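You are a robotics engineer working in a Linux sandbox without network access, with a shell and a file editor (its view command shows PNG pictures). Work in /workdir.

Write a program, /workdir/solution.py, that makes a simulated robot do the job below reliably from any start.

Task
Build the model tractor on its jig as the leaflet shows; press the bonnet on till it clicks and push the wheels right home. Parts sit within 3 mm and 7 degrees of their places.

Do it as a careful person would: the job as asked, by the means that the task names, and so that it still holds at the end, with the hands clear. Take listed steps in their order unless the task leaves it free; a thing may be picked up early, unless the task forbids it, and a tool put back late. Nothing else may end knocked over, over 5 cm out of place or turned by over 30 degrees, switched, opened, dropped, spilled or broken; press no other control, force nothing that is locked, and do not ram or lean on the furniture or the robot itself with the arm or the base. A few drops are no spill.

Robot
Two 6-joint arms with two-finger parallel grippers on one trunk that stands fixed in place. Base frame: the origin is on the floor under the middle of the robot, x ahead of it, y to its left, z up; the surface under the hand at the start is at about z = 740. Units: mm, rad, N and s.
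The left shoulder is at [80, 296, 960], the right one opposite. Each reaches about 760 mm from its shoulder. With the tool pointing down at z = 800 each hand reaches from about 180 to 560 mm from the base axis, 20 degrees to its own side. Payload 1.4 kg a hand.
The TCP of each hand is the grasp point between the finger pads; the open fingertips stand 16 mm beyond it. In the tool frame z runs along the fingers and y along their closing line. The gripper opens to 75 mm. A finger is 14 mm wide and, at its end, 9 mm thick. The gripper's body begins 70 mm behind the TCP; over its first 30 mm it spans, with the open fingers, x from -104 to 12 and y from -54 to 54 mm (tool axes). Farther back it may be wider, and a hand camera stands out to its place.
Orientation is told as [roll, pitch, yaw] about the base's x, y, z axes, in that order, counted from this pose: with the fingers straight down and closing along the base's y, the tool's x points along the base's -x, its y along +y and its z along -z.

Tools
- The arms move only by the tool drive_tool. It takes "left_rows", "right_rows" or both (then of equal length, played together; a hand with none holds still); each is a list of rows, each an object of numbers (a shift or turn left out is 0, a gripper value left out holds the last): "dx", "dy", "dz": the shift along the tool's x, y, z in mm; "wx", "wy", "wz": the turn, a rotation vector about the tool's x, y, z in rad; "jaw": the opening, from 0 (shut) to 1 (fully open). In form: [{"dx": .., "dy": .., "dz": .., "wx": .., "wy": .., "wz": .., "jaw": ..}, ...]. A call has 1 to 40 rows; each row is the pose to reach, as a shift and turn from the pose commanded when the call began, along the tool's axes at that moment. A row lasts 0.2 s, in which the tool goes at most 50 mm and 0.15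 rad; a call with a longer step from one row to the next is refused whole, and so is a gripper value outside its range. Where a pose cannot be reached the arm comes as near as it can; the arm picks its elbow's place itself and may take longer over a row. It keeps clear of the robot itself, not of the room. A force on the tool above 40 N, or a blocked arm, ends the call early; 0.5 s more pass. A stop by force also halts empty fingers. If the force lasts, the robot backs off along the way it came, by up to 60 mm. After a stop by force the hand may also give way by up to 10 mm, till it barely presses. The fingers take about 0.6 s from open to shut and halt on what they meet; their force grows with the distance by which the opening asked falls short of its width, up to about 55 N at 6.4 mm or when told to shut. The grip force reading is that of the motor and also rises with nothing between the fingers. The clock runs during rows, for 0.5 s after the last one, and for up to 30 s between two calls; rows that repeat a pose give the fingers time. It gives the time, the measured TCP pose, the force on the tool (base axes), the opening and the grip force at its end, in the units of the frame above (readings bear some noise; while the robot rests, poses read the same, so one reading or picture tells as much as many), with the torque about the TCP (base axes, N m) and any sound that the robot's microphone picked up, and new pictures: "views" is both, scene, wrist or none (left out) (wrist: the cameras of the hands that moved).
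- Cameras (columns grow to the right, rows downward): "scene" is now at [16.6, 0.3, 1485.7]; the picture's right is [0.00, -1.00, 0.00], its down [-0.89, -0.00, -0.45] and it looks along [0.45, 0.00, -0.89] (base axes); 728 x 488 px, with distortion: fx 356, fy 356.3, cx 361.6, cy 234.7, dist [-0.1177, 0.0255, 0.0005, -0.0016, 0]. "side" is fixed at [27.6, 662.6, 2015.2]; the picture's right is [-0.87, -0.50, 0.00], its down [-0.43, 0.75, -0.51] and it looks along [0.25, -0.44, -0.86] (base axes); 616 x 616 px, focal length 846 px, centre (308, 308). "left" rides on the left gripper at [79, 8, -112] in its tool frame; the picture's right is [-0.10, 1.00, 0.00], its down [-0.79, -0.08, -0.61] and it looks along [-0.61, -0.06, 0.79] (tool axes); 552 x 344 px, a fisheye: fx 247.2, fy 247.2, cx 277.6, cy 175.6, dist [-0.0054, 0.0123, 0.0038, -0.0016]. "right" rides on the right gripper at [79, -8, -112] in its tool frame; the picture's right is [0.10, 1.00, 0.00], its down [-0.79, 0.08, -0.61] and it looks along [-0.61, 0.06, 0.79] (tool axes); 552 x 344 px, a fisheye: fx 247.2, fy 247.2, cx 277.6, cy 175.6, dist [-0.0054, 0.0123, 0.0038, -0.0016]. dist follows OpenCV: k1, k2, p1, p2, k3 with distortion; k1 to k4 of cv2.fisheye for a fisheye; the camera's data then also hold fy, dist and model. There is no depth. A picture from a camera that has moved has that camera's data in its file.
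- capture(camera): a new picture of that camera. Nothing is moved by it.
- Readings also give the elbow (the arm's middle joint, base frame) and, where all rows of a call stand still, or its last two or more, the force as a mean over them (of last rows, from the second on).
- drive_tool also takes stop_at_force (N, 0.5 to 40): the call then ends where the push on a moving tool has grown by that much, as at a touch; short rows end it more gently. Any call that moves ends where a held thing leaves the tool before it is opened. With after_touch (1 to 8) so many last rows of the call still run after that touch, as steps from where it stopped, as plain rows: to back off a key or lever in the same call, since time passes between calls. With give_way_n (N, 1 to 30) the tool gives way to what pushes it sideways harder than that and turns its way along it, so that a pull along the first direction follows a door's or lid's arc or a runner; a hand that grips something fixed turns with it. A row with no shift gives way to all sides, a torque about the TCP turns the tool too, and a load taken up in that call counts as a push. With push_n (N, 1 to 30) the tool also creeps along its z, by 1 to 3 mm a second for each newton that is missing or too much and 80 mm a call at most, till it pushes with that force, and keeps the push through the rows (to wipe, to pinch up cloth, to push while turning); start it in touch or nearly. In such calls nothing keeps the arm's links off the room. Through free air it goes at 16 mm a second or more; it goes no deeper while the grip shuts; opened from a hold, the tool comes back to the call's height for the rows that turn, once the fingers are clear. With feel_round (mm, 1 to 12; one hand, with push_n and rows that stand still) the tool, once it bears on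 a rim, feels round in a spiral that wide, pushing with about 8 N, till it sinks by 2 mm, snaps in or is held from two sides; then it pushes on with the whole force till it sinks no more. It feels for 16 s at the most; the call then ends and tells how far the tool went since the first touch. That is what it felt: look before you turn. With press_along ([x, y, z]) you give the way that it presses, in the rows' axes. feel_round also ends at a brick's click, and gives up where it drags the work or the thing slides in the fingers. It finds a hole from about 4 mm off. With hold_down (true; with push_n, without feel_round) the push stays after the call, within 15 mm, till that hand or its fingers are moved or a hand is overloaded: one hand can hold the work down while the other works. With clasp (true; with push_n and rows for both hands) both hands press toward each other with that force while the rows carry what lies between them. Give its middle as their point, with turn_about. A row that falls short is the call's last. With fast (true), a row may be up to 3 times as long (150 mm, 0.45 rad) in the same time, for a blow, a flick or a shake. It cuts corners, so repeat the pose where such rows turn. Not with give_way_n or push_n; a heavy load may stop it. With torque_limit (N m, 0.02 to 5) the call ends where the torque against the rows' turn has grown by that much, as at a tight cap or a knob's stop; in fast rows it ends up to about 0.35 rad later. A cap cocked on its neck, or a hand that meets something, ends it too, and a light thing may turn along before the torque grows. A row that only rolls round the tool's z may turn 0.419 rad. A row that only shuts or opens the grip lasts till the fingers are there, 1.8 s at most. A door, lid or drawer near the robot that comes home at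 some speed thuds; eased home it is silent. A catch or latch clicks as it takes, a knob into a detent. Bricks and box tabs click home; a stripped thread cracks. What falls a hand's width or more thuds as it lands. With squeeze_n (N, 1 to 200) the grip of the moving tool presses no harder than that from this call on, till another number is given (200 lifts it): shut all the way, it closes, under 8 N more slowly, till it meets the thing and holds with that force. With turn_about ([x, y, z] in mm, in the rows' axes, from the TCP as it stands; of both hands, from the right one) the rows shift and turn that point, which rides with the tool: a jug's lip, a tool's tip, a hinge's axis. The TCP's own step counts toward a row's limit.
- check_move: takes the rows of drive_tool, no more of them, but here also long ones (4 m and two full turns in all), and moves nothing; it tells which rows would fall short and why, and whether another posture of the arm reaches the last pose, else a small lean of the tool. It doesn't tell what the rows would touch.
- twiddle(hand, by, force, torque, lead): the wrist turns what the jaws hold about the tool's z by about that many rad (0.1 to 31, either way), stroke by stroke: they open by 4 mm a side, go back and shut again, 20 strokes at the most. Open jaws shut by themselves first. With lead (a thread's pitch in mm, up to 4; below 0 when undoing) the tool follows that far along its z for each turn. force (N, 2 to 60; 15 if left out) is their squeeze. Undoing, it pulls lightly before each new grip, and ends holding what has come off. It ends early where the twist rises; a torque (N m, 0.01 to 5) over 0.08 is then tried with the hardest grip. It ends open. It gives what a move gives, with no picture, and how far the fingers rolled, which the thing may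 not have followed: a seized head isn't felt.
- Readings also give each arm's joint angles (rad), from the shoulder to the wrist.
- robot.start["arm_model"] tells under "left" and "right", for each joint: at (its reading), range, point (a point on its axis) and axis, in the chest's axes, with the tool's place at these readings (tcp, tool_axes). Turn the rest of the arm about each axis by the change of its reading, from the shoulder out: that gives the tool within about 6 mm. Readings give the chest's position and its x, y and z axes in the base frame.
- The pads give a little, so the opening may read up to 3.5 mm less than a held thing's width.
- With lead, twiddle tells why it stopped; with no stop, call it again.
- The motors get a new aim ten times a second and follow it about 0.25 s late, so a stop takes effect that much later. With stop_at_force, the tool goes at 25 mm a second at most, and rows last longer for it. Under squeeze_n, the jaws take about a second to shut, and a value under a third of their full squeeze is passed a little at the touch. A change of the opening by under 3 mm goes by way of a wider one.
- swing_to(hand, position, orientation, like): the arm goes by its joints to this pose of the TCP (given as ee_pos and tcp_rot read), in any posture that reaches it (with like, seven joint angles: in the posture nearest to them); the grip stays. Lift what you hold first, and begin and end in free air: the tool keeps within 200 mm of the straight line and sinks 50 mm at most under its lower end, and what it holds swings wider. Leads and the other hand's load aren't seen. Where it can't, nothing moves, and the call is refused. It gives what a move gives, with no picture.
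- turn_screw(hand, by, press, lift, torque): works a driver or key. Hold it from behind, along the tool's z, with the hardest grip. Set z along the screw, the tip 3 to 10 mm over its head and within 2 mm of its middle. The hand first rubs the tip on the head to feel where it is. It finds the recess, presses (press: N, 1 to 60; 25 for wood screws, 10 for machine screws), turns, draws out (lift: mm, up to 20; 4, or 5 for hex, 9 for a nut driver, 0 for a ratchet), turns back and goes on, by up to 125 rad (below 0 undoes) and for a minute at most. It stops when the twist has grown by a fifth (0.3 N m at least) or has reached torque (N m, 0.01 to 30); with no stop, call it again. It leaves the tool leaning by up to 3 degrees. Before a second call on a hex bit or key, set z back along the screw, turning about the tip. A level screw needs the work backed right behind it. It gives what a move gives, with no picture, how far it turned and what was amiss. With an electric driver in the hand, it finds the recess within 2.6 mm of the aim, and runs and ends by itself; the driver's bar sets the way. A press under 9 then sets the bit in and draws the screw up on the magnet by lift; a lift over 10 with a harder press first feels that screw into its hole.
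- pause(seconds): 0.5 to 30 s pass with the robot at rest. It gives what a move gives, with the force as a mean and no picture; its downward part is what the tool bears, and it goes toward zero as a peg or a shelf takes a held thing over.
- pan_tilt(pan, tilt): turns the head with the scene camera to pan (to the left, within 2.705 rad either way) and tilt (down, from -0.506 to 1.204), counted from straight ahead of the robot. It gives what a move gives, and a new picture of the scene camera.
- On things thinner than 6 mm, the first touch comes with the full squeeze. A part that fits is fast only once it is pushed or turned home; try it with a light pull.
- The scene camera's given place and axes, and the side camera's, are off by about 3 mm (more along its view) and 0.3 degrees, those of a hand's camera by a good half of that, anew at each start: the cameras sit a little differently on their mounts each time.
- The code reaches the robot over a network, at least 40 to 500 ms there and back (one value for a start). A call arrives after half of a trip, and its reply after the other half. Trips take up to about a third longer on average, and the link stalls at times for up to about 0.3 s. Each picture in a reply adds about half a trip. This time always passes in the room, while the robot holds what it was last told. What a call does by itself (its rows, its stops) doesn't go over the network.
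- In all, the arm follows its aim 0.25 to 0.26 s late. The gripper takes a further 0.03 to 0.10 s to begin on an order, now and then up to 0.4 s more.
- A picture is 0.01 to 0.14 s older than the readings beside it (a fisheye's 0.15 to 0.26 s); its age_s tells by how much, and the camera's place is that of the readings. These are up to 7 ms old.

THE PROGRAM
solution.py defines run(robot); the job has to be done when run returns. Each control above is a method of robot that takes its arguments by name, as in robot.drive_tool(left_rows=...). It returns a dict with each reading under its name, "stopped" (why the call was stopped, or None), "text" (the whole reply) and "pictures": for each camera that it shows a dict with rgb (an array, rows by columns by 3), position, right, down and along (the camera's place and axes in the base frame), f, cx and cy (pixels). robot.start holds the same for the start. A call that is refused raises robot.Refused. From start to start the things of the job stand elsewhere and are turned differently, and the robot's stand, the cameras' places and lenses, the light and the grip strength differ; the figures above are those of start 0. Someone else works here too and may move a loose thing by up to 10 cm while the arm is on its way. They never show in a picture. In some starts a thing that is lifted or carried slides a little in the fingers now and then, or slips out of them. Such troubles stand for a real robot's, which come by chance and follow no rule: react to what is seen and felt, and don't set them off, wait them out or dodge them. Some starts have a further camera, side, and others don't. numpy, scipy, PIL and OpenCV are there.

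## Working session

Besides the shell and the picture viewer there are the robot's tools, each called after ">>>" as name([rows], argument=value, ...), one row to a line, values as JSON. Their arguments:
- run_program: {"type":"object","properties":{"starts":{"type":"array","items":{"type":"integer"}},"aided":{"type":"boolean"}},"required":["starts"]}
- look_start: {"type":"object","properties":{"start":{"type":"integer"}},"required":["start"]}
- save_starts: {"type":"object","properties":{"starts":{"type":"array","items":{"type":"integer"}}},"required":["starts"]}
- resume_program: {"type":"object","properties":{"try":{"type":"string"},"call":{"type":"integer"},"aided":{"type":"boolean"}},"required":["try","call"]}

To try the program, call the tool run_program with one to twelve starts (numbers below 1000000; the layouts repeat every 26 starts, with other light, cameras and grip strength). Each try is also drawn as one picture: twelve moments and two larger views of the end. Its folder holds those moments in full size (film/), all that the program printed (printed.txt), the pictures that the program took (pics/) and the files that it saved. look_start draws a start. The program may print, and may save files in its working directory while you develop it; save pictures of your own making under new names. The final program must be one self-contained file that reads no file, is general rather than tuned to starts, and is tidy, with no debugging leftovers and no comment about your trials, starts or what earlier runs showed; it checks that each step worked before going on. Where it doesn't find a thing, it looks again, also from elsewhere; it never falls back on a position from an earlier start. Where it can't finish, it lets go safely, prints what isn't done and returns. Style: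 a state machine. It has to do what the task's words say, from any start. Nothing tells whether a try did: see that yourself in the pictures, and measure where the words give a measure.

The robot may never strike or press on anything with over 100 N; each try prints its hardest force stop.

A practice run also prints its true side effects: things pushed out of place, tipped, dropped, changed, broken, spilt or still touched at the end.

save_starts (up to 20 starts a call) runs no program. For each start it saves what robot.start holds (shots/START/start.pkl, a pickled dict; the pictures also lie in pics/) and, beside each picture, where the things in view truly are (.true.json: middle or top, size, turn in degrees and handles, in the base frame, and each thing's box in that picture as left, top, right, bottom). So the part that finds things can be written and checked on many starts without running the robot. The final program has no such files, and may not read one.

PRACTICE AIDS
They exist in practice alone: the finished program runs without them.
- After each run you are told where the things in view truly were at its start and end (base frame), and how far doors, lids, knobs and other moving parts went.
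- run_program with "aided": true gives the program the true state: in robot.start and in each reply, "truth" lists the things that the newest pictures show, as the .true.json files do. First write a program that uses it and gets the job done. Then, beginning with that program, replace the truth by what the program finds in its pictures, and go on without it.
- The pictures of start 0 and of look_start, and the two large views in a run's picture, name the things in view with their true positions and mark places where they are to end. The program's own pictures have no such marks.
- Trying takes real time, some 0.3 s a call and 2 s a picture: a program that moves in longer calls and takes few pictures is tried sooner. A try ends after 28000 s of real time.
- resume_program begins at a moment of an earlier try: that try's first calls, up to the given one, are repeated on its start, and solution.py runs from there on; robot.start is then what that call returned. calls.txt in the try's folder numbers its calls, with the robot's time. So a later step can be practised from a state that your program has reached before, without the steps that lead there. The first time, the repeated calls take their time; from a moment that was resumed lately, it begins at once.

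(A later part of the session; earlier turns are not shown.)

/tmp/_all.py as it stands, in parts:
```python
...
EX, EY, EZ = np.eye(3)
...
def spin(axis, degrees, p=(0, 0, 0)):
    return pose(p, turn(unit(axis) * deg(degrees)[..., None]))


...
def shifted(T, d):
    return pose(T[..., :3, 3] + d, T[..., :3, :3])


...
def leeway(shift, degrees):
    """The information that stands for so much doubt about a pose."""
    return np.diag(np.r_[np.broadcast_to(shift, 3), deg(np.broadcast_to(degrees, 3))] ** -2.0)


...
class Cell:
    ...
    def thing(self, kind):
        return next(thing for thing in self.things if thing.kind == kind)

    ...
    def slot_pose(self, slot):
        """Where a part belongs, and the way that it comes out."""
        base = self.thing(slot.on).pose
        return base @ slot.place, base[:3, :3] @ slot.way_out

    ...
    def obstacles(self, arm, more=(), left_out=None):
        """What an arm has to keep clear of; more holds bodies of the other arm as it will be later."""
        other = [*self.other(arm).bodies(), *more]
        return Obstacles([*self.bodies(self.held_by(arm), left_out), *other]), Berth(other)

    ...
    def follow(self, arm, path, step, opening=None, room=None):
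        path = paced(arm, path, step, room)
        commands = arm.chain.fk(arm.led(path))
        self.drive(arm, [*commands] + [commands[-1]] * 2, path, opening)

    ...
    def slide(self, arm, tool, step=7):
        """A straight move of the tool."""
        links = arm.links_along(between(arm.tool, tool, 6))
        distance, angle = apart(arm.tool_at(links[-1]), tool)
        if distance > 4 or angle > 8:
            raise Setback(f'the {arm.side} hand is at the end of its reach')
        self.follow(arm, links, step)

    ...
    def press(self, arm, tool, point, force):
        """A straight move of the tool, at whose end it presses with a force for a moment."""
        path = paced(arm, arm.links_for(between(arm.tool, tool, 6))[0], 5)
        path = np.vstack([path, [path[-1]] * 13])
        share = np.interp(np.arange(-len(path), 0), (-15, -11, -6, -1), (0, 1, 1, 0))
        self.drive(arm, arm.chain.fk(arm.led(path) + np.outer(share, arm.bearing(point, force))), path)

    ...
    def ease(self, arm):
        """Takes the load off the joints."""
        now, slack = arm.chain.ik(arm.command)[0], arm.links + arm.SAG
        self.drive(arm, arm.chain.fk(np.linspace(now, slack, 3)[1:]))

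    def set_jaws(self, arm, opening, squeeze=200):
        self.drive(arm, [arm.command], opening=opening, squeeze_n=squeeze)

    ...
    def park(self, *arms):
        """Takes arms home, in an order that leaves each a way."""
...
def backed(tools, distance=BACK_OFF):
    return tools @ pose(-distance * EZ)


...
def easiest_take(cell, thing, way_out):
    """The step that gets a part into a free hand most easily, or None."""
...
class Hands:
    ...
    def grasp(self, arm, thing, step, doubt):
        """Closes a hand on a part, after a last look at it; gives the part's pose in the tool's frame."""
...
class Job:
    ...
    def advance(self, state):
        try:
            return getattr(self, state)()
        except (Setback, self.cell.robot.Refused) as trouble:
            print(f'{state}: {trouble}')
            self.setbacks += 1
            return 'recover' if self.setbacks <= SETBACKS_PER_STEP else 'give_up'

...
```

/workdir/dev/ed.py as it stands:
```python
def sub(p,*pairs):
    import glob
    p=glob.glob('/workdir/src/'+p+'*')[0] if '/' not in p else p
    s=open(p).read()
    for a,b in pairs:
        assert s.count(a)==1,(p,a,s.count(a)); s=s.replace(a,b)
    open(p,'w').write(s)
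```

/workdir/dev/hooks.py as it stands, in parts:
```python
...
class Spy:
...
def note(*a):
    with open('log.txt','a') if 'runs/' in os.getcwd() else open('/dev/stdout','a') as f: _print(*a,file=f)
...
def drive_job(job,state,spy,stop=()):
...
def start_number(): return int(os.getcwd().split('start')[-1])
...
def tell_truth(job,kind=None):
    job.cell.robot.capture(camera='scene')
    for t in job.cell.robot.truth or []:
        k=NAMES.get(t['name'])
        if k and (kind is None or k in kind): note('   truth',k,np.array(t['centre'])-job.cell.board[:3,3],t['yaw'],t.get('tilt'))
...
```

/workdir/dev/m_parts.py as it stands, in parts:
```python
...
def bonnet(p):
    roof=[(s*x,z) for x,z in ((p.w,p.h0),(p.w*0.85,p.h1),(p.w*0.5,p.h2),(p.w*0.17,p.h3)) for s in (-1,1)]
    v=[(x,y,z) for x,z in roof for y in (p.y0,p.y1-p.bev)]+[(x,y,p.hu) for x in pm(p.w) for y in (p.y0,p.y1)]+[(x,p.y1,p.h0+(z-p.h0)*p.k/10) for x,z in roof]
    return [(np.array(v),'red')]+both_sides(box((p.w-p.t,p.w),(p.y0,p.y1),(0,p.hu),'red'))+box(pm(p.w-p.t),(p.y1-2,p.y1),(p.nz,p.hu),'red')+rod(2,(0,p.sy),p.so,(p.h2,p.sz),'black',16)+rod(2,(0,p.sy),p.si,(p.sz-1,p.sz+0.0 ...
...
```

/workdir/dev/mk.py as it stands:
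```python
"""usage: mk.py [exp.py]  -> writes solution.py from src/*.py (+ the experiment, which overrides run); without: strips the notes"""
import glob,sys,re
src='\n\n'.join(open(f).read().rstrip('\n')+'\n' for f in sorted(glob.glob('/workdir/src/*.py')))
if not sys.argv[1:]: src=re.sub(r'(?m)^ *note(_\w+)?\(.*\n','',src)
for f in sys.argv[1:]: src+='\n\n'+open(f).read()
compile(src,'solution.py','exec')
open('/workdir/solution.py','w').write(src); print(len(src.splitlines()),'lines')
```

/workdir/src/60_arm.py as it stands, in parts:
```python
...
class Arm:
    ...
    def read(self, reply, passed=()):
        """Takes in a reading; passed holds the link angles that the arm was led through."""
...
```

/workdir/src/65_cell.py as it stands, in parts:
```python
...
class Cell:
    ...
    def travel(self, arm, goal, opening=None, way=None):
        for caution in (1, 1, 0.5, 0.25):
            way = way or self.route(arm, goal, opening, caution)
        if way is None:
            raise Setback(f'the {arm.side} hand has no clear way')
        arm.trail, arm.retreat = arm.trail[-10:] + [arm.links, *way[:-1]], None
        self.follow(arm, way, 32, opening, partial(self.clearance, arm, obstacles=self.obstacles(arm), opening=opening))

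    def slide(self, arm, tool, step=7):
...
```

```bash
cd /workdir && cat src/68_survey.py src/47_slots.py src/55_world.py
```

```text
# ----------------------------------------------------------------------------------------------
# Finding the board and the parts
# ----------------------------------------------------------------------------------------------
MAT_HEIGHT = 750.0
HEAD_AIMS = [(0, 1.05), (0, 0.9), (0.3, 1.0), (-0.3, 1.0), (0, 1.2), (0.6, 0.9), (-0.6, 0.9)]
SEARCH_SPOTS = [(60, -60), (60, 60), (120, -230), (-20, -250), (-100, 0), (100, 260), (-60, 280), (0, 420), (0, -420)]


def cube(middle, half):
    return np.asarray(middle) + box(pm(half), pm(half), (0, half), '')[0][0]


def slanted(d):
    """A price for directions of view: least for one that is steep, but clear of the glare from above."""
    return 6 * (d[:, 2] + 0.83) ** 2 + 8 * np.maximum(-d[:, 2] - 0.9, 0)


def has_moved(thing, view):
    """Whether the colours at a thing's place have changed since the head last saw it."""
    pts = apply(thing.place, thing.shape.skin)
    colours = [each.colours(each.pixels(pts)[0][None])[0] for each in (thing.overview, view)]
    return (size(colours[0] - colours[1]) > 45).mean() > 0.15


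class Survey:
    def __init__(self, cell):
        self.cell, self.mistakes = cell, []

    def find_board(self):
        for pan, tilt in HEAD_AIMS:
            board = find_board(self.cell.ask('pan_tilt', pan=pan, tilt=tilt)['pictures']['scene'], MAT_HEIGHT)
            if board is not None:
                return self.cell.set_board(board)
        raise Setback('the board is not to be seen')

    def calibrate(self, arm):
        """Looks at the mat's corners and at the chassis, to learn where the camera and the fingers truly are."""
        cell = self.cell
        targets = [(-60, 230 * arm.sign, 0), (100, 230 * arm.sign, 0), (0, 70, 50), (0, -55, 60)]
        for attempt in range(9):
            if len(arm.calibration.samples) < len(targets):
                cell.go_to_see([arm], cube(targets[len(arm.calibration.samples)], 20), [],
                               lambda d: 2 * (d[:, 2] + 1) + cell.random.random(len(d)), 200, 300)
                view = cell.look(arm)
                if attempt == 0:
                    self.find_fingers(arm, view)
        cell.park(arm)
        if len(arm.calibration.samples) < len(targets):
            raise Setback(f"the {arm.side} camera does not find the mat's grid")

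    @staticmethod
    def find_fingers(arm, view):
        fingers = Shape(both_sides(moved(FINGER.solids, pose(EY * arm.opening / 2)), 1), 2)
        view = copy(view)
        view.cam, view.eye, view.robot, view.trust = arm.read_mount, arm.read_mount[:3, 3], [(PALM, pose())], 1.0
        fit = fit_edges(fingers, pose(), [view], [], leeway(1.7, 0.2))
        arm.mount = inv(fit.pose) @ arm.read_mount
        note('mount', show(fit.pose), '%.2f' % fit.share)

    def find_chassis(self):
        if self.cell.follow_base(self.cell.chassis, self.cell.views) < FAIR_SHARE:
            raise Setback('the chassis is not on its jig')

    def take_stock(self):
        """From the head: notices which loose parts have moved, and finds those whose places are not known."""
        cell = self.cell
        cell.park(*cell.arms)
        view = cell.look_from_head()
        for thing in cell.loose():
            if thing.overview and thing.place is not None and has_moved(thing, view):
                note('changed', thing.kind)
                thing.forget()
            thing.overview = view
        self.find_in_holders(view)
        self.find_in(view)

    def mistaken(self, kind, spot):
        """Whether a close look has shown that no such part lies there."""
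        return any(sought == kind and size((at - spot)[:2]) < 20 for sought, at in self.mistakes)

    def find_in_holders(self, view):
        cell = self.cell
        for thing in cell.missing():
            for place in HOLDERS.get(thing.kind, []):
                taken = any(size(T[:3, 3] - place) < 15 for shape, T in cell.bodies() if shape is thing.shape)
                if not taken and not self.mistaken(thing.kind, place):
                    patch = Patch(view, place + thing.shape.middle, 80, 1.5, cell.bodies())
                    found = match(thing.shape, pose(place), [patch], 3)
                    note('holder', thing.kind, '%.2f' % found.quality)
                    if found.quality > -0.22:
                        thing.place = pose(place)
                        break

    def find_in(self, view):
        cell = self.cell
        if not cell.missing():
            return
        patch = Patch(view, np.array([60, 0, 8.0]), (280, 560), 2.0, cell.bodies())
        for thing in cell.missing():
            spots = [spot for spot in patch.spots(thing.kind) if not self.mistaken(thing.kind, spot)]
            rivals = sum(MAIN_PAINTS[other.kind] == MAIN_PAINTS[thing.kind] for other in cell.missing())
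            found = max((recognise(thing.kind, spot, [view], cell.bodies(), 4 + 0.5 * thing.shape.radius)
                         for spot in spots[:rivals + 1]), key=lambda found: found.worth, default=None)
            if found and found.quality > 0.15:
                thing.place = found.pose
                patch.allow_for(*thing.body)

    def search(self, thing):
        """Looks round with the hands for a part that the head does not see."""
        cell = self.cell
        for x, y in SEARCH_SPOTS:
            with suppress(Setback):
                pts = cube((x, y, 0), 45)
                arm = cell.go_to_see(cell.arms, pts, cell.bodies(), lambda d: d[:, 0] + d[:, 2], 230, 330)
                self.find_in(cell.look(arm))
                cell.park(arm)
            if thing.place is not None:
                return
        self.mistakes = []
        raise Setback(f'the {thing.kind} is not to be seen')

    def examine(self, thing):
        """Finds how a part lies, from two sides or more; and its neighbours too, where they show."""
        cell, views = self.cell, []
        spot, pts = thing.middle, apply(thing.place, thing.shape.few_points)
        for _ in range(4):
            seen = np.array([unit(spot - view.eye) for view in views] + [EZ])
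            arm = cell.go_to_see(cell.arms, pts, cell.bodies(thing),
                                 lambda d: slanted(d) + 12 * np.maximum(d @ seen.T - 0.75, 0).sum(1), 160, 260)
            views.append(cell.look(arm))
            if len(views) > 1 and self.identify(thing, views):
                break
        else:
            self.mistakes.append((thing.kind, spot))
            thing.forget()
        if not thing.examined:
            raise Setback(f'the {thing.kind} is not where it seemed to be')
        for other in cell.loose():
            if other.place is not None and not other.examined and size(other.middle - spot) < 130:
                pts = apply(other.place, other.shape.skin)
                if all(view.sees(pts, cell.bodies(other)).mean() > 0.7 for view in views):
                    self.identify(other, views)

    def look_over(self, pts, directions):
        """Views of some points on the tractor, from near each of the directions."""
        cell, views = self.cell, []
        for direction in unit(directions):
            with suppress(Setback):
                arm = cell.go_to_see(cell.free_arms(), pts, [], lambda d: 6 * (1 - d @ direction), 170, 290)
                views.append(cell.look(arm))
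        if not views:
            raise Setback('no hand can look at the tractor')
        cell.follow_base(cell.chassis, views)
        return views

    def find_tractor(self):
        """Measures a tractor that has been disturbed. If it has left its jig, its bonnet gives it away."""
        cell, bonnet = self.cell, self.cell.thing('bonnet')
        views = self.look_over(cube((0, 0, 30), 70), ((0.4, -0.6, -0.7), (0.4, 0.6, -0.7)))
        others = FIXTURES + [thing.body for thing in cell.loose() if thing.place is not None]
        raised = shifted(bonnet.slot.place, 6 * EZ)
        patches = [Patch(view, apply(raised, bonnet.shape.middle), 140, 2.0, others) for view in views]
        found = sorted((match(bonnet.shape, raised @ spin(EZ, yaw) @ spin(EY, roll), patches, 60)
                        for yaw, roll in product(range(-30, 31, 6), (-16, 0, 16))), key=lambda found: -found.area)
        guesses = [fit_edges(bonnet.shape, each.pose, views, others, leeway(3, (3, 7, 3))).pose @ inv(bonnet.slot.place)
                   for each in found[:5]]
        fits = [cell.fit_base(cell.chassis, T, views, leeway(1.5, 1.5)) for T in (cell.chassis.pose, *guesses)]
        fit = max(fits, key=lambda fit: fit.share)
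        note('  tractor', np.array([fit.share for fit in fits]) * 100, show(fit.pose))
        cell.place_base(cell.chassis, fit.pose if fit.share >= FAIR_SHARE else pose())

    def seating(self, thing, slot, views):
        """Measures a part at its slot, and tells whether it is 'home', 'near' to that or 'away'."""
        cell = self.cell
        seat, way_out = cell.nearest_seat(slot, thing.place), cell.slot_pose(slot)[1]
        guesses = [seat, shifted(seat, way_out * 4), shifted(seat, way_out * slot.depth * 0.7)]
        guesses += [thing.place] * bool(apart(thing.place, seat)[0] < slot.depth + 8)
        fit = max((fit_edges(thing.shape, guess, views, cell.bodies(thing), leeway(1.2, 2.5)) for guess in guesses),
                  key=lambda fit: fit.share - apart(fit.pose, seat)[0] / 100)
        distance, angle = apart(fit.pose, seat)
        note('  seating', slot.name, off(fit.pose, seat), '%.2f %.0f' % (fit.share, fit.length), cell.robot.file)
        if fit.length < 12:
            return 'home'
        if fit.share < FAIR_SHARE:
            return 'away'
        thing.place = fit.pose
        return 'home' if distance < 2.2 and angle < 6.5 else 'near'

    def identify(self, thing, views):
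        """Sets the pose of the part that the views show at a thing's place: itself, or one of its paint and size."""
        cell = self.cell
        rivals = {other.kind: other for other in cell.loose() if not other.examined and other.kind not in HOLDERS
                  and MAIN_PAINTS[other.kind] == MAIN_PAINTS[thing.kind]}
        doubt = 4 + 0.4 * thing.shape.radius
        found, which = max(((recognise(kind, thing.middle, views, cell.bodies(thing), doubt), other)
                            for kind, other in {**rivals, thing.kind: thing}.items()), key=lambda pair: pair[0].worth)
        note('  identify', thing.kind, which.kind, 'q%.2f e%.2f' % (found.quality, found.share), show(found.pose))
        if found.share < 0.42 or found.quality < (0.3 if found.share < 0.58 else 0.12):
            return False
        thing.forget()
        which.place, which.examined = found.pose, True
        return True
# ----------------------------------------------------------------------------------------------
# The leaflet's steps
# ----------------------------------------------------------------------------------------------
def slot(name, place, depth, forces=(5, 8, 11), way_out=EZ, nose=0.0, safe_side=0 * EX, on='chassis', clicks=False,
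         covered=False):
    """Where a part belongs on what carries it, how deep it goes in, the pushes to try, the way that it comes out,
    how far its leading face lies from its origin, and a shift toward where a miss does not tip the chassis."""
    return SimpleNamespace(name=name, kind=name.split(',')[0], place=place, depth=depth, forces=forces, way_out=way_out,
                           nose=nose, safe_side=safe_side, on=on, clicks=clicks, covered=covered)


SIDES = ((1, 'right'), (-1, 'left'))
AXLE_PUSHES = (3, 3.5, 4)  # a harder push from the side would shove the chassis off its jig
SLOTS = [
    slot('radiator', pose((0, 80.9, 45.9)), 5.8, covered=True),
    slot('engine', pose((0, 39.8, 46.7)), 4.7, covered=True),
    slot('bonnet', pose((0, 44.8, 71.9)), 14, (14, 22, 31), safe_side=0.5 * EX, clicks=True),
    slot('exhaust', pose((0, 17.1, 22.0)), 9.6, on='bonnet'),
    slot('seat', pose((0, -56, 63.7)), 9.0),
    slot('steering wheel', pose((0, -16, 93.9)), 11.3),
    *[slot(f'mudguard, {side}', spin(EZ, 90 - 90 * s, (28 * s, -55, 58.7)), 10.0) for s, side in SIDES],
    *[slot(f'front wheel, {side}', pose((40.2 * s, 70, 31.8)), 16.4, AXLE_PUSHES, s * EX, 6.5) for s, side in SIDES],
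    *[slot(f'rear wheel, {side}', pose((47 * s, -55.1, 50.4)), 24.2, AXLE_PUSHES, s * EX, 10.9) for s, side in SIDES],
]
# ----------------------------------------------------------------------------------------------
# The things of the job, and the room that they leave to the arms
# ----------------------------------------------------------------------------------------------
class Thing:
    """A part: at a place of its own, or held by a hand (then grip is its pose in the tool's frame)."""

    def __init__(self, kind, place=None):
        self.kind, self.shape, self.place = kind, SHAPES[kind], place
        self.hand = self.grip = self.first_grip = self.width = self.slot = self.overview = None
        self.examined = False

    @property
    def pose(self):
        return self.hand.tool @ self.grip if self.hand else self.place

    @property
    def body(self):
        return self.shape, self.pose

    @property
    def middle(self):
        return apply(self.pose, self.shape.middle)

    def hold(self, hand, grip, width):
        self.hand, self.grip, self.first_grip, self.width, self.overview = hand, grip, grip, width, None

    def drop(self):
        print(f'the {self.kind} has left the {self.hand.side} hand')
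        self.place, self.hand, self.examined = self.pose, None, False

    def forget(self):
        self.place = self.hand = self.grip = self.slot = None
        self.examined = False


def ground_distance(pts):
    return np.minimum(pts[..., 2] - TABLE_Z, np.maximum(beyond_mat(pts) - 2, pts[..., 2]))


def furniture_distance(pts):
    """From the leaflet, which stands behind the board, and from the wall."""
    x, y, z = np.moveaxis(pts, -1, 0)
    return np.minimum(np.maximum(np.maximum(217 + 0.344 * z - 0.94 * x, np.abs(y) - 212), z - 255), y - SIDE_WALL)


def trunk_distance(pts):
    """From the robot's own deck and the stands of its arms, for points in the base frame."""
    beyond = np.abs(pts) - (160, 420, 870)
    deck = size(np.maximum(beyond, 0)) + np.minimum(beyond.max(-1), 0)
    return np.minimum(deck, np.maximum(np.hypot(pts[..., 0] - 60, np.abs(pts[..., 1]) - 300) - 70, pts[..., 2] - 1000))


class Obstacles:
    """Bodies at rest, to be kept clear of."""

    def __init__(self, bodies):
        self.shapes = [shape for shape, _ in bodies]
        self.inverses = inv(np.array([T for _, T in bodies]))
        self.middles = np.array([apply(T, shape.middle) for shape, T in bodies])
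        self.lo, self.hi, self.radii = (np.array([getattr(shape, key) for shape in self.shapes])[:, None]
                                        for key in ('lo', 'hi', 'radius'))

    def distance(self, moving, limit=FIELD_RANGE, rough=False):
        """The least distance, up to a limit, for each pose of the moving bodies; rough: of corners only."""
        least = np.full(len(moving[0][1]), limit)
        for shape, poses in moving:
            middles = apply(self.inverses, apply(poses, shape.middle))
            near = size(np.maximum(np.maximum(self.lo - middles, middles - self.hi), 0)) < shape.radius + limit
            if near.any():
                near &= shape.outside(apply(inv(poses), self.middles)).T < self.radii + limit
            for i in np.nonzero(near.any(1))[0]:
                other, close = self.shapes[i], np.nonzero(near[i] & (least > -2))[0]
                ours, theirs = (shape.corners, other.corners) if rough else (shape.skin, other.skin)
                for first in range(0, len(close), 200):
                    some = close[first:first + 200]
                    there = self.inverses[i] @ poses[some]
                    least[some] = np.minimum.reduce([least[some], other.nearness(there, ours, limit),
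                                                     shape.nearness(inv(there), theirs, limit)])
        return least


def hand_bodies(tools, opening, finger=FINGER_HULL, palm=PALM_HULL):
    return [(finger, T) for T in finger_poses(tools, opening)] + [(palm, tools)]


def corners(bodies):
    return np.concatenate([apply(T, shape.corners) for shape, T in bodies], -2)


def hand_height(tools, opening):
    """How far a hand stays above the ground; the back of a finger may come down on the board's edge."""
    backs = [apply(T, FINGER_BACK) for T in finger_poses(tools, opening)]
    return ground_distance(np.concatenate([corners(hand_bodies(tools, opening, FINGER, PALM)), *backs], -2)).min(-1)


def outline_points(bodies):
    return np.concatenate([apply(T, shape.sparse_skin) for shape, T in bodies], -2)


class Berth:
    """The robot keeps its arms much farther apart than their size asks; so distances from an arm count for less."""

    SCALE = 0.37

    def __init__(self, bodies):
        self.tree = KDTree(np.vstack([apply(T, shape.skin) for shape, T in bodies]))

    def distance(self, moving):
        far = FIELD_RANGE / self.SCALE
        return self.tree.query(outline_points(moving), eps=0.1, distance_upper_bound=far)[0].min(-1) * self.SCALE
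```

```bash
cd /workdir && cat > dev/x_shove.py <<'EOF'
def shove(job,rng):
    cell,hands=job.cell,job.hands; bonnet=cell.thing('bonnet'); cell.park(*cell.arms)
    step=easiest_take(cell,bonnet,4*EZ); arm=step.arm
    hands.grasp(arm,bonnet,step,leeway(0.7,1)); low=arm.tool
    cell.slide(arm,shifted(low,14*EZ),4); tell_truth(job,('chassis','bonnet'))
    d=np.array([rng.choice([-1,1])*rng.uniform(10,24),rng.uniform(-8,8),0]); yaw=rng.uniform(-12,12)
    T=spin(EZ,yaw,d)@low; note('  SHOVE',d,yaw,cell.latched)
    cell.slide(arm,shifted(T,14*EZ),4); cell.press(arm,T,np.array([0,30,43.0]),-2*EZ); cell.ease(arm)
    cell.set_jaws(arm,step.opening); cell.slide(arm,backed(arm.tool)); arm.retreat=arm.aim=None; bonnet.place=cell.slot_pose(bonnet.slot)[0]
    cell.slide(arm,shifted(arm.tool,40*EZ)); cell.park(arm); tell_truth(job,('chassis','bonnet'))
def run(robot):
    spy=Spy(robot); job=Job(spy); rng=np.random.default_rng(start_number()); left=[9,3,5,2][start_number()%4]
    state='set_up'
    while state and not (state=='choose' and len(job.todo)<=left and not job.wants_levelling):
        state=step_job(job,state,spy)
    try: shove(job,rng)
    except Setback as e: note('!! shove failed',e); state='recover'
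    drive_job(job,state,spy)
def step_job(job,state,spy):
    note(f'[{spy.count}] {state} {job.todo[0].name}'); return job.advance(state)
EOF
python3 - <<'EOF'
exec(open('/workdir/dev/ed.py').read())
sub('65_',("""        self.follow(arm, way, 32, opening, partial(self.clearance, arm, obstacles=self.obstacles(arm), opening=opening))
""","""        room = partial(self.clearance, arm, obstacles=self.obstacles(arm), opening=opening)
        self.follow(arm, way, 32, opening, room)
"""))
EOF
python3 dev/mk.py && python3 dev/lint.py; python3 dev/mk.py dev/hooks.py dev/x_shove.py; cat src/60_arm.py | sed -n 95,188p
```

```text
3021 lines
unused def run 3018
long lines []
3165 lines

    def read(self, reply, passed=()):
        """Takes in a reading; passed holds the link angles that the arm was led through."""
        q = self.chain.ik(read_pose(reply, self.side))[0]
        self.opening = reply[self.side + '_gripper_width']
        if len(passed):
            steps = np.diff([self.links, *passed], axis=0)
            for step in steps * (np.abs(steps) > 1e-3):
                self.slack = np.clip(self.slack + step / 0.006, -1, 1)
        self.q = q

    def lead(self, ways):
        """By how much the command has to lead joints that go up (1), down (-1) or stay (0)."""
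        return self.lags[ways, np.arange(6)]

    def led(self, path):
        """Commands that lead the joints along a path of link angles."""
        ways = [np.zeros(6, int)]
        for step in np.diff([self.links, *path], axis=0):
            ways.append(np.where(np.abs(step) > 3e-4, np.sign(step), ways[-1]).astype(int))
        return path + self.lead(np.array(ways[1:]))

    def learn_lags(self, ways):
        lag = self.chain.ik(self.command)[0] - self.links
        self.lags[ways, np.arange(6)] += 0.6 * np.clip(lag - self.lead(ways), -0.02, 0.02)

    def bearing(self, point, force):
        """What the commands need on top for the tool to press with a force (N) at a point."""
        _, axes, points = self.chain.frames(self.links)
        to_base = inv(self.calibration.from_base)
        return np.cross(axes, apply(to_base, point) - points) @ (to_base[:3, :3] @ force) / self.STIFFNESS


class Stroke:
    """A short straight move after a run-up of every joint. It ends alike each time, despite their friction."""

    RUN_UP = np.array([16.0, 25.0, 25.0, 30.0, 30.0, 30.0]) * 1e-3

    def __init__(self, arm, goal, way_out, length, room):
        """The run-up is shortened, or a joint that hardly moves gets it from the other side, where room asks for it."""
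        line, margin = arm.links_for(shifted(goal, np.outer(np.linspace(length, 0, round(length / 5.3) + 1), way_out)))
        if margin.min() < 0.015:
            raise Setback(f'the {arm.side} hand is at the end of its reach')
        moves = line[-1] - line[0]
        options = np.array(list(product((1, 0.6, 0.3), *[(1, -1)[:1 + idle] for idle in np.abs(moves) * LEVERS < 2.5])))
        shares, flips = options[:, :1], options[:, 1:]
        ways = np.where(flips * moves > 0, 1, -1)
        starts = line[-1] - ways * np.maximum(shares * self.RUN_UP, flips * np.abs(moves))
        rooms = room(np.vstack([starts, line[0]]), np.vstack([starts - ways * arm.FRICTION, line[0]]))
        lack = np.maximum(min(rooms[-1], 8) - rooms[:-1], 0)
        best = np.argmin(lack ** 2 / 12 + 2 * (1 - shares[:, 0]) + 0.3 * (flips < 0).sum(1))
        line = np.where(flips[best] > 0, line, line[-1])
        self.arm, self.goal, self.ways, self.start = arm, goal, ways[best], line[0]
        self.path = np.vstack([line[0] + np.outer((1, 1, 0.6, 0.2), starts[best] - line[0]), line, line[-1], line[-1]])
        self.lags = arm.lead(np.outer([-1, -1] + [1] * (len(self.path) - 2), self.ways))

    def rows(self, aim):
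        """Link angles and commands, first for the way back to the start, then for the stroke to end at the aim."""
        change = np.diff(self.arm.links_for(np.array([self.goal, aim]))[0], axis=0)
        links, start = self.arm.links, self.start + change[0]
        back = np.linspace(links, start, 2 + int(apart(*self.arm.chain.fk([links, start]))[0] / 6))[1:]
        return np.vstack([back, self.path + change]), np.vstack([self.arm.led(back), self.path + self.lags + change])


def paced(arm, path, step, room=None):
    """Link angles for rows along a path, at most step mm (or a matching turn) each; slower at the end, and where
    room, a function of link angles, tells of little."""
    path = np.array([arm.links, *path])
    path = np.vstack([np.linspace(a, b, 1 + int(np.abs(a - b).max() / 0.04), endpoint=False)
                      for a, b in zip(path, path[1:])] + [path[-1]])
    if room:
        step = np.clip(3 + 1.6 * np.convolve(room(path), (0.5, 0.5), 'valid'), 6, step)
    tools = arm.chain.fk(path)
    distance, angle = apart(tools[:-1], tools[1:])
    gone = np.r_[0, np.cumsum(np.maximum(distance, 6 * angle) / step + 1e-9)]
    share = np.linspace(0, 1, int(1.3 * gone[-1]) + 3)[1:]
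    share = 0.4 * share + 0.6 * share ** 2 * (3 - 2 * share)
    return np.stack([np.interp(share * gone[-1], gone, column) for column in path.T], 1)


def as_rows(start, poses):
    steps = inv(start) @ np.array(poses)
    return [dict(zip(('dx', 'dy', 'dz', 'wx', 'wy', 'wz'), map(float, row)))
            for row in np.hstack([steps[:, :3, 3], turn_of(steps)])]


def within_row_limits(start, poses):
    out = []
    for T in poses:
        d = gap(start, T)
        count = int(max(size(d[:3]) / 46, size(d[3:]) / 0.14)) + 1
        out += [nudged(start, d * (i + 1) / count) for i in range(count)]
        start = T
    return out
```

>>> run_program(starts=[260,261,262,263], aided=true)

```text
start 260: the program ran to its end; ended at 1040 s after 430 calls; force stops 0; side effects: tr chassis was pushed out of place; picture: runs/043_start260/film.png
truly, at the start (base frame, mm): engine block middle [315.0, 376.0, 761.0], turned 39.0 degrees; radiator middle [581.0, 125.0, 770.0], turned 112.0 degrees; exhaust stack middle [475.0, 210.0, 776.0], turned -90.0 degrees; steering wheel middle [506.0, 369.0, 747.0], turned -12.0 degrees; tractor seat middle [282.0, 250.0, 759.0], turned 35.0 degrees; mudguard middle [570.0, 284.0, 759.0], turned -148.0 degrees; big rear wheel middle [340.0, -140.0, 791.0], turned -90.0 degrees; small front wheel middle [555.0, -85.0, 774.0], turned -90.0 degrees; mudguard middle [570.0, 193.0, 759.0], turned -140.0 degrees; big rear wheel middle [440.0, -200.0, 791.0], turned -90.0 degrees; small front wheel middle [555.0, -180.0, 774.0], turned -90.0 degrees; bonnet middle [384.0, 347.0, 766.0], turned 93.0 degrees; tractor chassis middle [420.0, 50.0, 816.0], turned -90.0 degrees; tractor kit board middle [455.0, 50.0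, 769.0], turned -90.0 degrees
truly, at the end (base frame, mm): engine block middle [463.0, 96.0, 782.0], turned -71.0 degrees; radiator middle [450.0, 135.0, 790.0], turned 109.0 degrees; exhaust stack middle [393.0, 265.0, 776.0], turned -153.0 degrees; steering wheel middle [506.0, 369.0, 747.0], turned -12.0 degrees; tractor seat middle [282.0, 250.0, 759.0], turned 35.0 degrees; mudguard middle [570.0, 284.0, 759.0], turned -148.0 degrees; big rear wheel middle [340.0, -140.0, 791.0], turned -90.0 degrees; small front wheel middle [555.0, -85.0, 774.0], turned -90.0 degrees; mudguard middle [571.0, 193.0, 759.0], turned -140.0 degrees; big rear wheel middle [440.0, -200.0, 791.0], turned -90.0 degrees; small front wheel middle [555.0, -180.0, 774.0], turned -90.0 degrees; bonnet middle [462.0, 99.0, 809.0], turned -71.0 degrees
the chassis does not sit on its jig
not done: exhaust; seat; steering wheel; mudguard, right; mudguard, left; front wheel, right; front wheel, left; rear wheel, right; rear wheel, left

start 261: the program ran to its end; ended at 1406 s after 765 calls; force stops 0; side effects: none; picture: runs/043_start261/film.png
truly, at the start (base frame, mm): engine block middle [353.0, 58.0, 765.0], turned 46.0 degrees; radiator middle [503.0, 373.0, 760.0], turned -98.0 degrees; exhaust stack middle [525.0, 160.0, 776.0], turned -90.0 degrees; steering wheel middle [545.0, 309.0, 756.0], turned -3.0 degrees; tractor seat middle [392.0, 210.0, 769.0], turned -74.0 degrees; mudguard middle [415.0, 128.0, 759.0], turned -13.0 degrees; big rear wheel middle [390.0, -190.0, 791.0], turned -90.0 degrees; small front wheel middle [605.0, -135.0, 774.0], turned -90.0 degrees; mudguard middle [553.0, -178.0, 759.0], turned 138.0 degrees; big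 rear wheel middle [490.0, -250.0, 791.0], turned -90.0 degrees; small front wheel middle [605.0, -230.0, 774.0], turned -90.0 degrees; bonnet middle [508.0, 221.0, 766.0], turned 12.0 degrees
truly, at the end (base frame, mm): engine block middle [470.0, 41.0, 811.0], turned -90.0 degrees; radiator middle [469.0, 82.0, 816.0], turned 90.0 degrees; exhaust stack middle [470.0, 63.0, 870.0], turned 102.0 degrees; steering wheel middle [469.0, -15.0, 850.0], turned -88.0 degrees; tractor seat middle [469.0, -55.0, 833.0], turned -90.0 degrees; mudguard middle [506.0, -54.0, 829.0], turned -90.0 degrees; big rear wheel middle [422.0, -54.0, 800.0], turned -91.0 degrees; small front wheel middle [510.0, 71.0, 782.0], turned -90.0 degrees; mudguard middle [433.0, -54.0, 829.0], turned 90.0 degrees; big rear wheel middle [517.0, -54.0, 800.0], turned 90.0 degrees; small front wheel middle [428.0, 71.0, 782.0], turned -90.0 degrees; bonnet middle [469.0, 46.0, 838.0], turned -90.0 degrees
the bonnet is not right home
the tractor is built

start 262: the program ran to its end; ended at 1431 s after 811 calls; force stops 0; side effects: none; picture: runs/043_start262/film.png
truly, at the start (base frame, mm): engine block middle [414.0, 368.0, 755.0], turned 98.0 degrees; radiator middle [262.0, 236.0, 760.0], turned -45.0 degrees; exhaust stack middle [475.0, 160.0, 776.0], turned -90.0 degrees; steering wheel middle [435.0, 293.0, 756.0], turned 88.0 degrees; tractor seat middle [604.0, 73.0, 769.0], turned 125.0 degrees; mudguard middle [466.0, 116.0, 759.0], turned 3.0 degrees; big rear wheel middle [340.0, -190.0, 791.0], turned -90.0 degrees; small front wheel middle [555.0, -135.0, 774.0], turned -90.0 degrees; mudguard middle [484.0, -221.0, 759.0], turned -98.0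 degrees; big rear wheel middle [440.0, -250.0, 791.0], turned -90.0 degrees; small front wheel middle [555.0, -230.0, 774.0], turned -90.0 degrees; bonnet middle [405.0, 206.0, 766.0], turned -90.0 degrees; tractor chassis middle [420.0, 0.0, 816.0], turned -90.0 degrees; tractor kit board middle [455.0, 0.0, 769.0], turned -90.0 degrees
truly, at the end (base frame, mm): engine block middle [420.0, 40.0, 811.0], turned 90.0 degrees; radiator middle [420.0, 81.0, 816.0], turned -90.0 degrees; exhaust stack middle [421.0, 62.0, 870.0], turned -55.0 degrees; steering wheel middle [420.0, -16.0, 850.0], turned 51.0 degrees; tractor seat middle [421.0, -56.0, 833.0], turned -89.0 degrees; mudguard middle [384.0, -55.0, 829.0], turned 90.0 degrees; big rear wheel middle [374.0, -55.0, 800.0], turned -90.0 degrees; small front wheel middle [380.0, 70.0, 782.0], turned -90.0 degrees; mudguard middle [458.0, -55.0, 829.0], turned -90.0 degrees; big rear wheel middle [468.0, -55.0, 800.0], turned -90.0 degrees; small front wheel middle [461.0, 70.0, 782.0], turned -90.0 degrees; bonnet middle [420.0, 45.0, 838.0], turned -89.0 degrees
the chassis does not sit on its jig
the chassis does not sit on its jig
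the tractor is built

start 263: the program ran to its end; ended at 2031 s after 1017 calls; force stops 0; side effects: none; picture: runs/043_start263/film.png
truly, at the start (base frame, mm): engine block middle [444.0, 208.0, 765.0], turned -52.0 degrees; radiator middle [499.0, 31.0, 770.0], turned -165.0 degrees; exhaust stack middle [425.0, 110.0, 776.0], turned -90.0 degrees; steering wheel middle [330.0, 334.0, 746.0], turned 123.0 degrees; tractor seat middle [288.0, 248.0, 769.0], turned 74.0 degrees; mudguard middle [569.0, 159.0, 758.0], turned 90.0 degrees; big rear wheel middle [290.0, -240.0, 791.0], turned -90.0 degrees; small front wheel middle [505.0, -185.0, 774.0], turned -90.0 degrees; mudguard middle [541.0, -367.0, 757.0], turned 3.0 degrees; big rear wheel middle [390.0, -300.0, 791.0], turned -90.0 degrees; small front wheel middle [505.0, -280.0, 774.0], turned -90.0 degrees; bonnet middle [360.0, 174.0, 766.0], turned -109.0 degrees
truly, at the end (base frame, mm): engine block middle [371.0, -10.0, 811.0], turned -90.0 degrees; radiator middle [371.0, 31.0, 816.0], turned 90.0 degrees; exhaust stack middle [370.0, 12.0, 870.0], turned -18.0 degrees; steering wheel middle [371.0, -66.0, 850.0], turned -93.0 degrees; tractor seat middle [371.0, -106.0, 833.0], turned -90.0 degrees; mudguard middle [334.0, -105.0, 829.0], turned 90.0 degrees; big rear wheel middle [323.0, -105.0, 800.0], turned 90.0 degrees; small front wheel middle [330.0, 20.0, 782.0], turned -90.0 degrees; mudguard middle [407.0, -105.0, 829.0], turned -90.0 degrees; big rear wheel middle [418.0, -105.0, 800.0], turned 90.0 degrees; small front wheel middle [412.0, 20.0, 782.0], turned -90.0 degrees; bonnet middle [371.0, -5.0, 838.0], turned -90.0 degrees; tractor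 chassis middle [371.0, -50.0, 816.0], turned -90.0 degrees
the front wheel is not right home
the chassis does not sit on its jig
the front wheel is not right home
the front wheel is not right home
the steering wheel is not right home
the tractor is built
```

```bash
cd /workdir; for s in 260 261; do echo == $s; grep -n -A70 SHOVE runs/043_start$s/log.txt | cut -c1-190 | grep -v -e '  reach' | head -70; done
```

```text
== 260
95:  SHOVE [19.7  3.2  0. ] -9.865738939267434 True
96-   truth bonnet [60.2 47.2 81.7] -97.0 37
97-[201] choose exhaust
98-  board [0.2 0. ] -0.02
99-[202] examine exhaust
100-  identify exhaust exhaust q0.36 e0.63 (55.3 160.1 0.1|0.2 -0.2 0.3)
101-  identify mudguard mudguard q0.79 e0.66 (164.2 127.8 1.9|-38.7 -83.9 -38.8)
102-  plan 0.0 take/left insert/left
103-[208] take exhaust
104-  refit (-0.1 -0.2 0.0|-0.2 0.1 -0.0) 0.67 47 pics/249_left.png
107-!! take: the left hand does not get to its place
108-[217] recover exhaust
109-[220] choose exhaust
110-  board [0.2 0.1] -0.01
111-[223] examine exhaust
112-  identify exhaust exhaust q0.41 e0.68 (55.3 159.8 0.1|-0.1 -0.2 1.7)
113-  plan 0.0 take/left insert/left
114-[229] take exhaust
115-  refit (-0.0 -0.3 0.0|0.0 -0.0 -0.0) 0.61 49 pics/272_left.png
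117-  width 10.3 of 11.6 (-1.5 -0.3 0.7|0.2 -0.1 -0.0)
118-  grip (-0.0 -1.2 -0.2|-0.7 0.1 -0.0) [67.2 67.9 32.6 67.2] 49 pics/278_left.png
119-  plan 0.0 insert/left
120-[240] insert exhaust
121-!! insert: the bonnet is not where it was
122-[246] recover exhaust
123-[246] level exhaust
124-  leaning 0.10 0.13 (17.9 0.2 7.0|-0.0 -17.9 0.1)
125-  tractor [11.4 39.4 32.4 59.  31.7 57. ] (0.5 -0.2 12.6|-3.1 35.1 -8.6)
126-  lean [35.2  0.3] True (0.5 -0.2 12.6|-3.1 35.1 -8.6) right pics/295_right.png
127-!! the chassis does not sit on its jig
128-  refit (0.6 0.3 -0.5|0.7 0.6 0.4) 0.59 64 pics/299_right.png
131-!! level: the right hand does not get to its place
132-[264] recover exhaust
133-[267] level exhaust
134-  leaning 0.06 0.09 (0.3 -3.7 4.2|-4.1 0.1 0.1)
135-  tractor [ 7.5 11.7 10.4 11.4  8.7 10.1] (-18.5 5.8 15.4|-0.7 31.2 18.9)
136-  lean [0. 0.] True (0.0 0.0 0.0|0.0 0.0 0.0) False pics/316_right.png
137-[275] recover exhaust
138-  grip (0.2 0.3 0.7|-1.5 0.0 -0.0) [32.9 33.3 25.1 33.5] 77 pics/320_right.png
139-  finds (0.5 2.4 5.2|-3.2 0.0 -0.0) 0.33 > 0.35 96 2
140-  board [0.2 0. ] -0.00
141-[284] put_down exhaust
142-  grip (-0.1 0.2 -0.1|0.4 -0.1 -0.0) [45.1 43.6 28.7 45.3] 50 pics/329_left.png
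143-  finds (-0.2 -0.8 -1.6|0.6 -0.0 -0.0) 0.45 > 0.46 49 1
144-  down (0.8 1.4 0.2|-0.4 0.2 0.1)
145-  leaves 26.0 0.0 [12.5 12.5 12.5 12.7 14.6 15.9 16.  17.5]
146-  identify exhaust exhaust q0.06 e0.58 (-27.4 215.1 0.1|-0.0 -0.2 0.4)
147-  identify exhaust exhaust q-0.04 e0.58 (-27.4 215.3 0.2|0.2 -0.2 1.4)
148-  identify exhaust exhaust q-0.07 e0.59 (-27.4 215.2 0.2|0.0 -0.1 -0.5)
149-!! put_down: the exhaust is not where it seemed to be
150-[307] recover exhaust
151-[307] choose exhaust
152-  board [0.1 0.1] -0.01
153-holder exhaust -0.56
154-[310] examine exhaust
155-  identify exhaust exhaust q0.56 e0.31 (104.8 -42.6 5.8|-58.7 98.7 111.3)
156-  identify exhaust exhaust q0.60 e0.30 (109.1 -41.9 5.8|-65.9 83.2 125.6)
157-  identify exhaust exhaust q0.59 e0.29 (109.4 -41.1 5.0|-62.5 83.0 138.1)
158-!! examine: the exhaust is not where it seemed to be
159-[324] recover exhaust
160-[324] choose exhaust
161-  board [0.1 0.1] -0.01
162-holder exhaust -0.55
163-[327] examine exhaust
164-  identify exhaust exhaust q0.57 e0.24 (105.8 -34.8 4.5|-70.4 71.0 128.3)
165-  identify exhaust exhaust q0.42 e0.23 (103.7 -45.4 27.8|126.0 -88.2 -83.4)
== 261
302:  SHOVE [-18.    6.2   0. ] -7.647676263226022 True
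303-   >> 573 heard: pop
304-   truth bonnet [ 6.4 55.1 91. ] -90.0 0
305-[584] choose front wheel, left
306-[584] grip_again bonnet
307-!! the bonnet is not right home
308-  refit (1.5 0.4 -0.1|0.5 0.2 -0.6) 0.54 111 pics/634_right.png
310-  width 35.9 of 36.2 (-0.6 0.5 0.4|0.2 0.1 0.1)
311-[590] push_home bonnet
312-  grip (0.2 3.7 -0.2|-0.8 -0.0 0.1) [57.5 46.5 37.2 56. ] 81 pics/640_right.png
313-  pressed 14 [0.2 5.0 0.2|-0.8 -0.3 0.4] 0.57 0.54 [-8.0, -4.4, 0.8] base (0.9 0.7 0.1|-0.0 0.0 -0.0) pics/640_right.png
314-  leaning 0.47 0.44 (-0.2 0.4 1.0|-0.1 -0.5 -0.4)
315-  pressed 22 [0.0 1.7 1.1|0.3 -0.7 0.6] 0.58 0.47 [1.3, 2.6, -0.5] base (-0.7 1.0 0.2|0.0 -0.1 -0.4) pics/643_right.png
316-   >> 598 heard: snap
317-  leaning 0.41 0.39 (0.4 1.2 1.4|-0.3 -0.9 -0.6)
318-  pressed 31 [-0.8 1.2 0.1|0.6 -0.7 0.9] 0.58 0.41 [3.5, 4.0, -0.6] base (-0.3 1.4 0.2|0.1 -0.1 -0.6) pics/646_right.png
319-[599] release bonnet
320-  leaves 26.0 0.0 [12.6 12.6 12.6 12.6 13.1 15.  17.8 20.6]
321-  leaning 0.42 0.38 (0.1 -0.5 0.6|-0.1 0.8 0.0)
322-  seating bonnet [0.1 -0.0 -0.2|0.1 -0.4 0.2] 0.70 105 pics/651_right.png
323-[604] tick_off bonnet
324-   truth chassis [469.0, 0.0, 816.0] -90.0 0
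325-[604] choose front wheel, left
326-  board [ 1.3 -0.8] 0.32
327-[607] examine front wheel, left
328-  identify front wheel front wheel q0.58 e0.69 (135.6 -229.8 23.6|90.0 -0.4 -0.5)
329-  plan 1.6 take/right insert/right
330-[613] take front wheel, left
331-  refit (0.0 -0.0 0.0|0.0 0.0 0.0) 0.82 6 pics/663_right.png
333-  width 46.6 of 47.0 (-0.3 -0.1 0.0|-0.1 -0.1 -0.0)
334-  grip (0.4 0.7 -0.5|0.0 0.1 0.0) [50.9 49.2  0.  50.9] 22 pics/669_right.png
335-  finds (0.9 0.4 -0.7|0.0 -32.6 -0.0) 0.51 > 0.54 21 1
336-  plan 0.0 insert/right
337-[622] insert front wheel, left
338-  grip (-0.9 -0.7 -0.1|-0.0 -0.6 0.2) [60.2 59.8 58.5 59.9] 260 pics/675_left.png
339-[628] enter front wheel, left
340-  hover [-20.7 0.7 0.2|0.1 -0.3 0.1] 0.57 0.65 bias [0.3 0.5 0.2] [ 0.  -0.4 -0. ] (0.1 -0.3 0.1|0.1 -0.0 -0.0) 2
341-  peck [0. 0. 0.] -1.8 [-0.  -0.7 -0.2] [-14.6 -0.7 -0.2|0.0 0.1 0.5] 0.57 0.63 pics/683_left.png
342-  wiggle -10.8 [ 0.   0.  -0.7] 0.53 0.60 (-0.1 -0.3 0.1|0.1 -0.1 -0.3)
343-[640] push_home front wheel, left
344-  pressed 3 [2.3 0.0 -0.1|0.4 0.6 -1.1] 0.51 0.58 [-5.5, -8.3, 1.2] base (-0.0 -0.5 0.1|0.0 -0.0 -0.3) pics/692_left.png
345-[644] release front wheel, left
346-  leaves 26.0 0.0 [ 7.7 12.6 13.1 14.9 17.3 17.3 17.3 17.4]
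347-  seating front wheel, left [-0.2 -0.0 -0.2|0.4 0.3 -1.4] 0.67 233 pics/698_left.png
348-[650] tick_off front wheel, left
349-   truth chassis [469.0, 1.0, 816.0] -91.0 0
350-[650] choose rear wheel, right
351-  board [ 0.1 -0. ] 0.01
352-  plan 0.2 take/right insert/right
353-  plan 0.1 take/right insert/right
354-[655] examine rear wheel, right
355-  identify rear wheel rear wheel q0.71 e0.61 (20.5 -250.0 41.6|90.0 0.3 0.2)
356-  plan 0.1 take/right insert/right
357-[661] take rear wheel, right
358-  refit (-0.1 -0.4 0.5|-0.1 0.0 -0.4) 0.78 93 pics/712_right.png
360-  width 21.2 of 20.5 (0.5 -0.7 1.2|0.3 -0.0 0.0)
361-  grip (0.2 0.4 0.2|0.1 0.0 -0.0) [63.2 61.4 58.9 63.2] 94 pics/718_right.png
362-  plan 0.1 insert/right
363-[670] insert rear wheel, right
364-  grip (0.0 0.6 -0.1|0.5 -0.1 0.2) [60.3 60.3 60.3 60.3] 300 pics/727_left.png
365-[678] enter rear wheel, right
366-  hover [29.0 0.0 -5.8|-0.4 0.7 -0.0] 0.60 0.59 bias [-0.1  0.7 -5.7] [-0.4  0.9 -0.1] (0.1 -0.0 -0.1|0.0 0.1 -0.6) 2
367-  peck [0. 0. 0.] -0.5 [-0.  -0.9  1.1] [23.7 -1.1 1.2|0.0 -0.5 0.0] 0.61 0.60 pics/735_left.png
368-  wiggle -5.9 [-0.  -0.4 -0.2] 0.59 0.59 (-0.0 0.0 -0.1|0.0 0.1 -0.4)
369-[690] push_home rear wheel, right
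370-  pressed 3 [-0.3 -0.4 -0.4|-0.0 0.3 0.3] 0.63 0.57 [3.1, 0.2, -3.0] base (-0.1 -0.0 -0.1|0.0 0.0 -0.3) pics/743_left.png
371-[694] release rear wheel, right
372-  leaves 13.0 0.0 [ 3.6  5.7  6.2  6.2  6.6  8.3 10.7 15.1]
```

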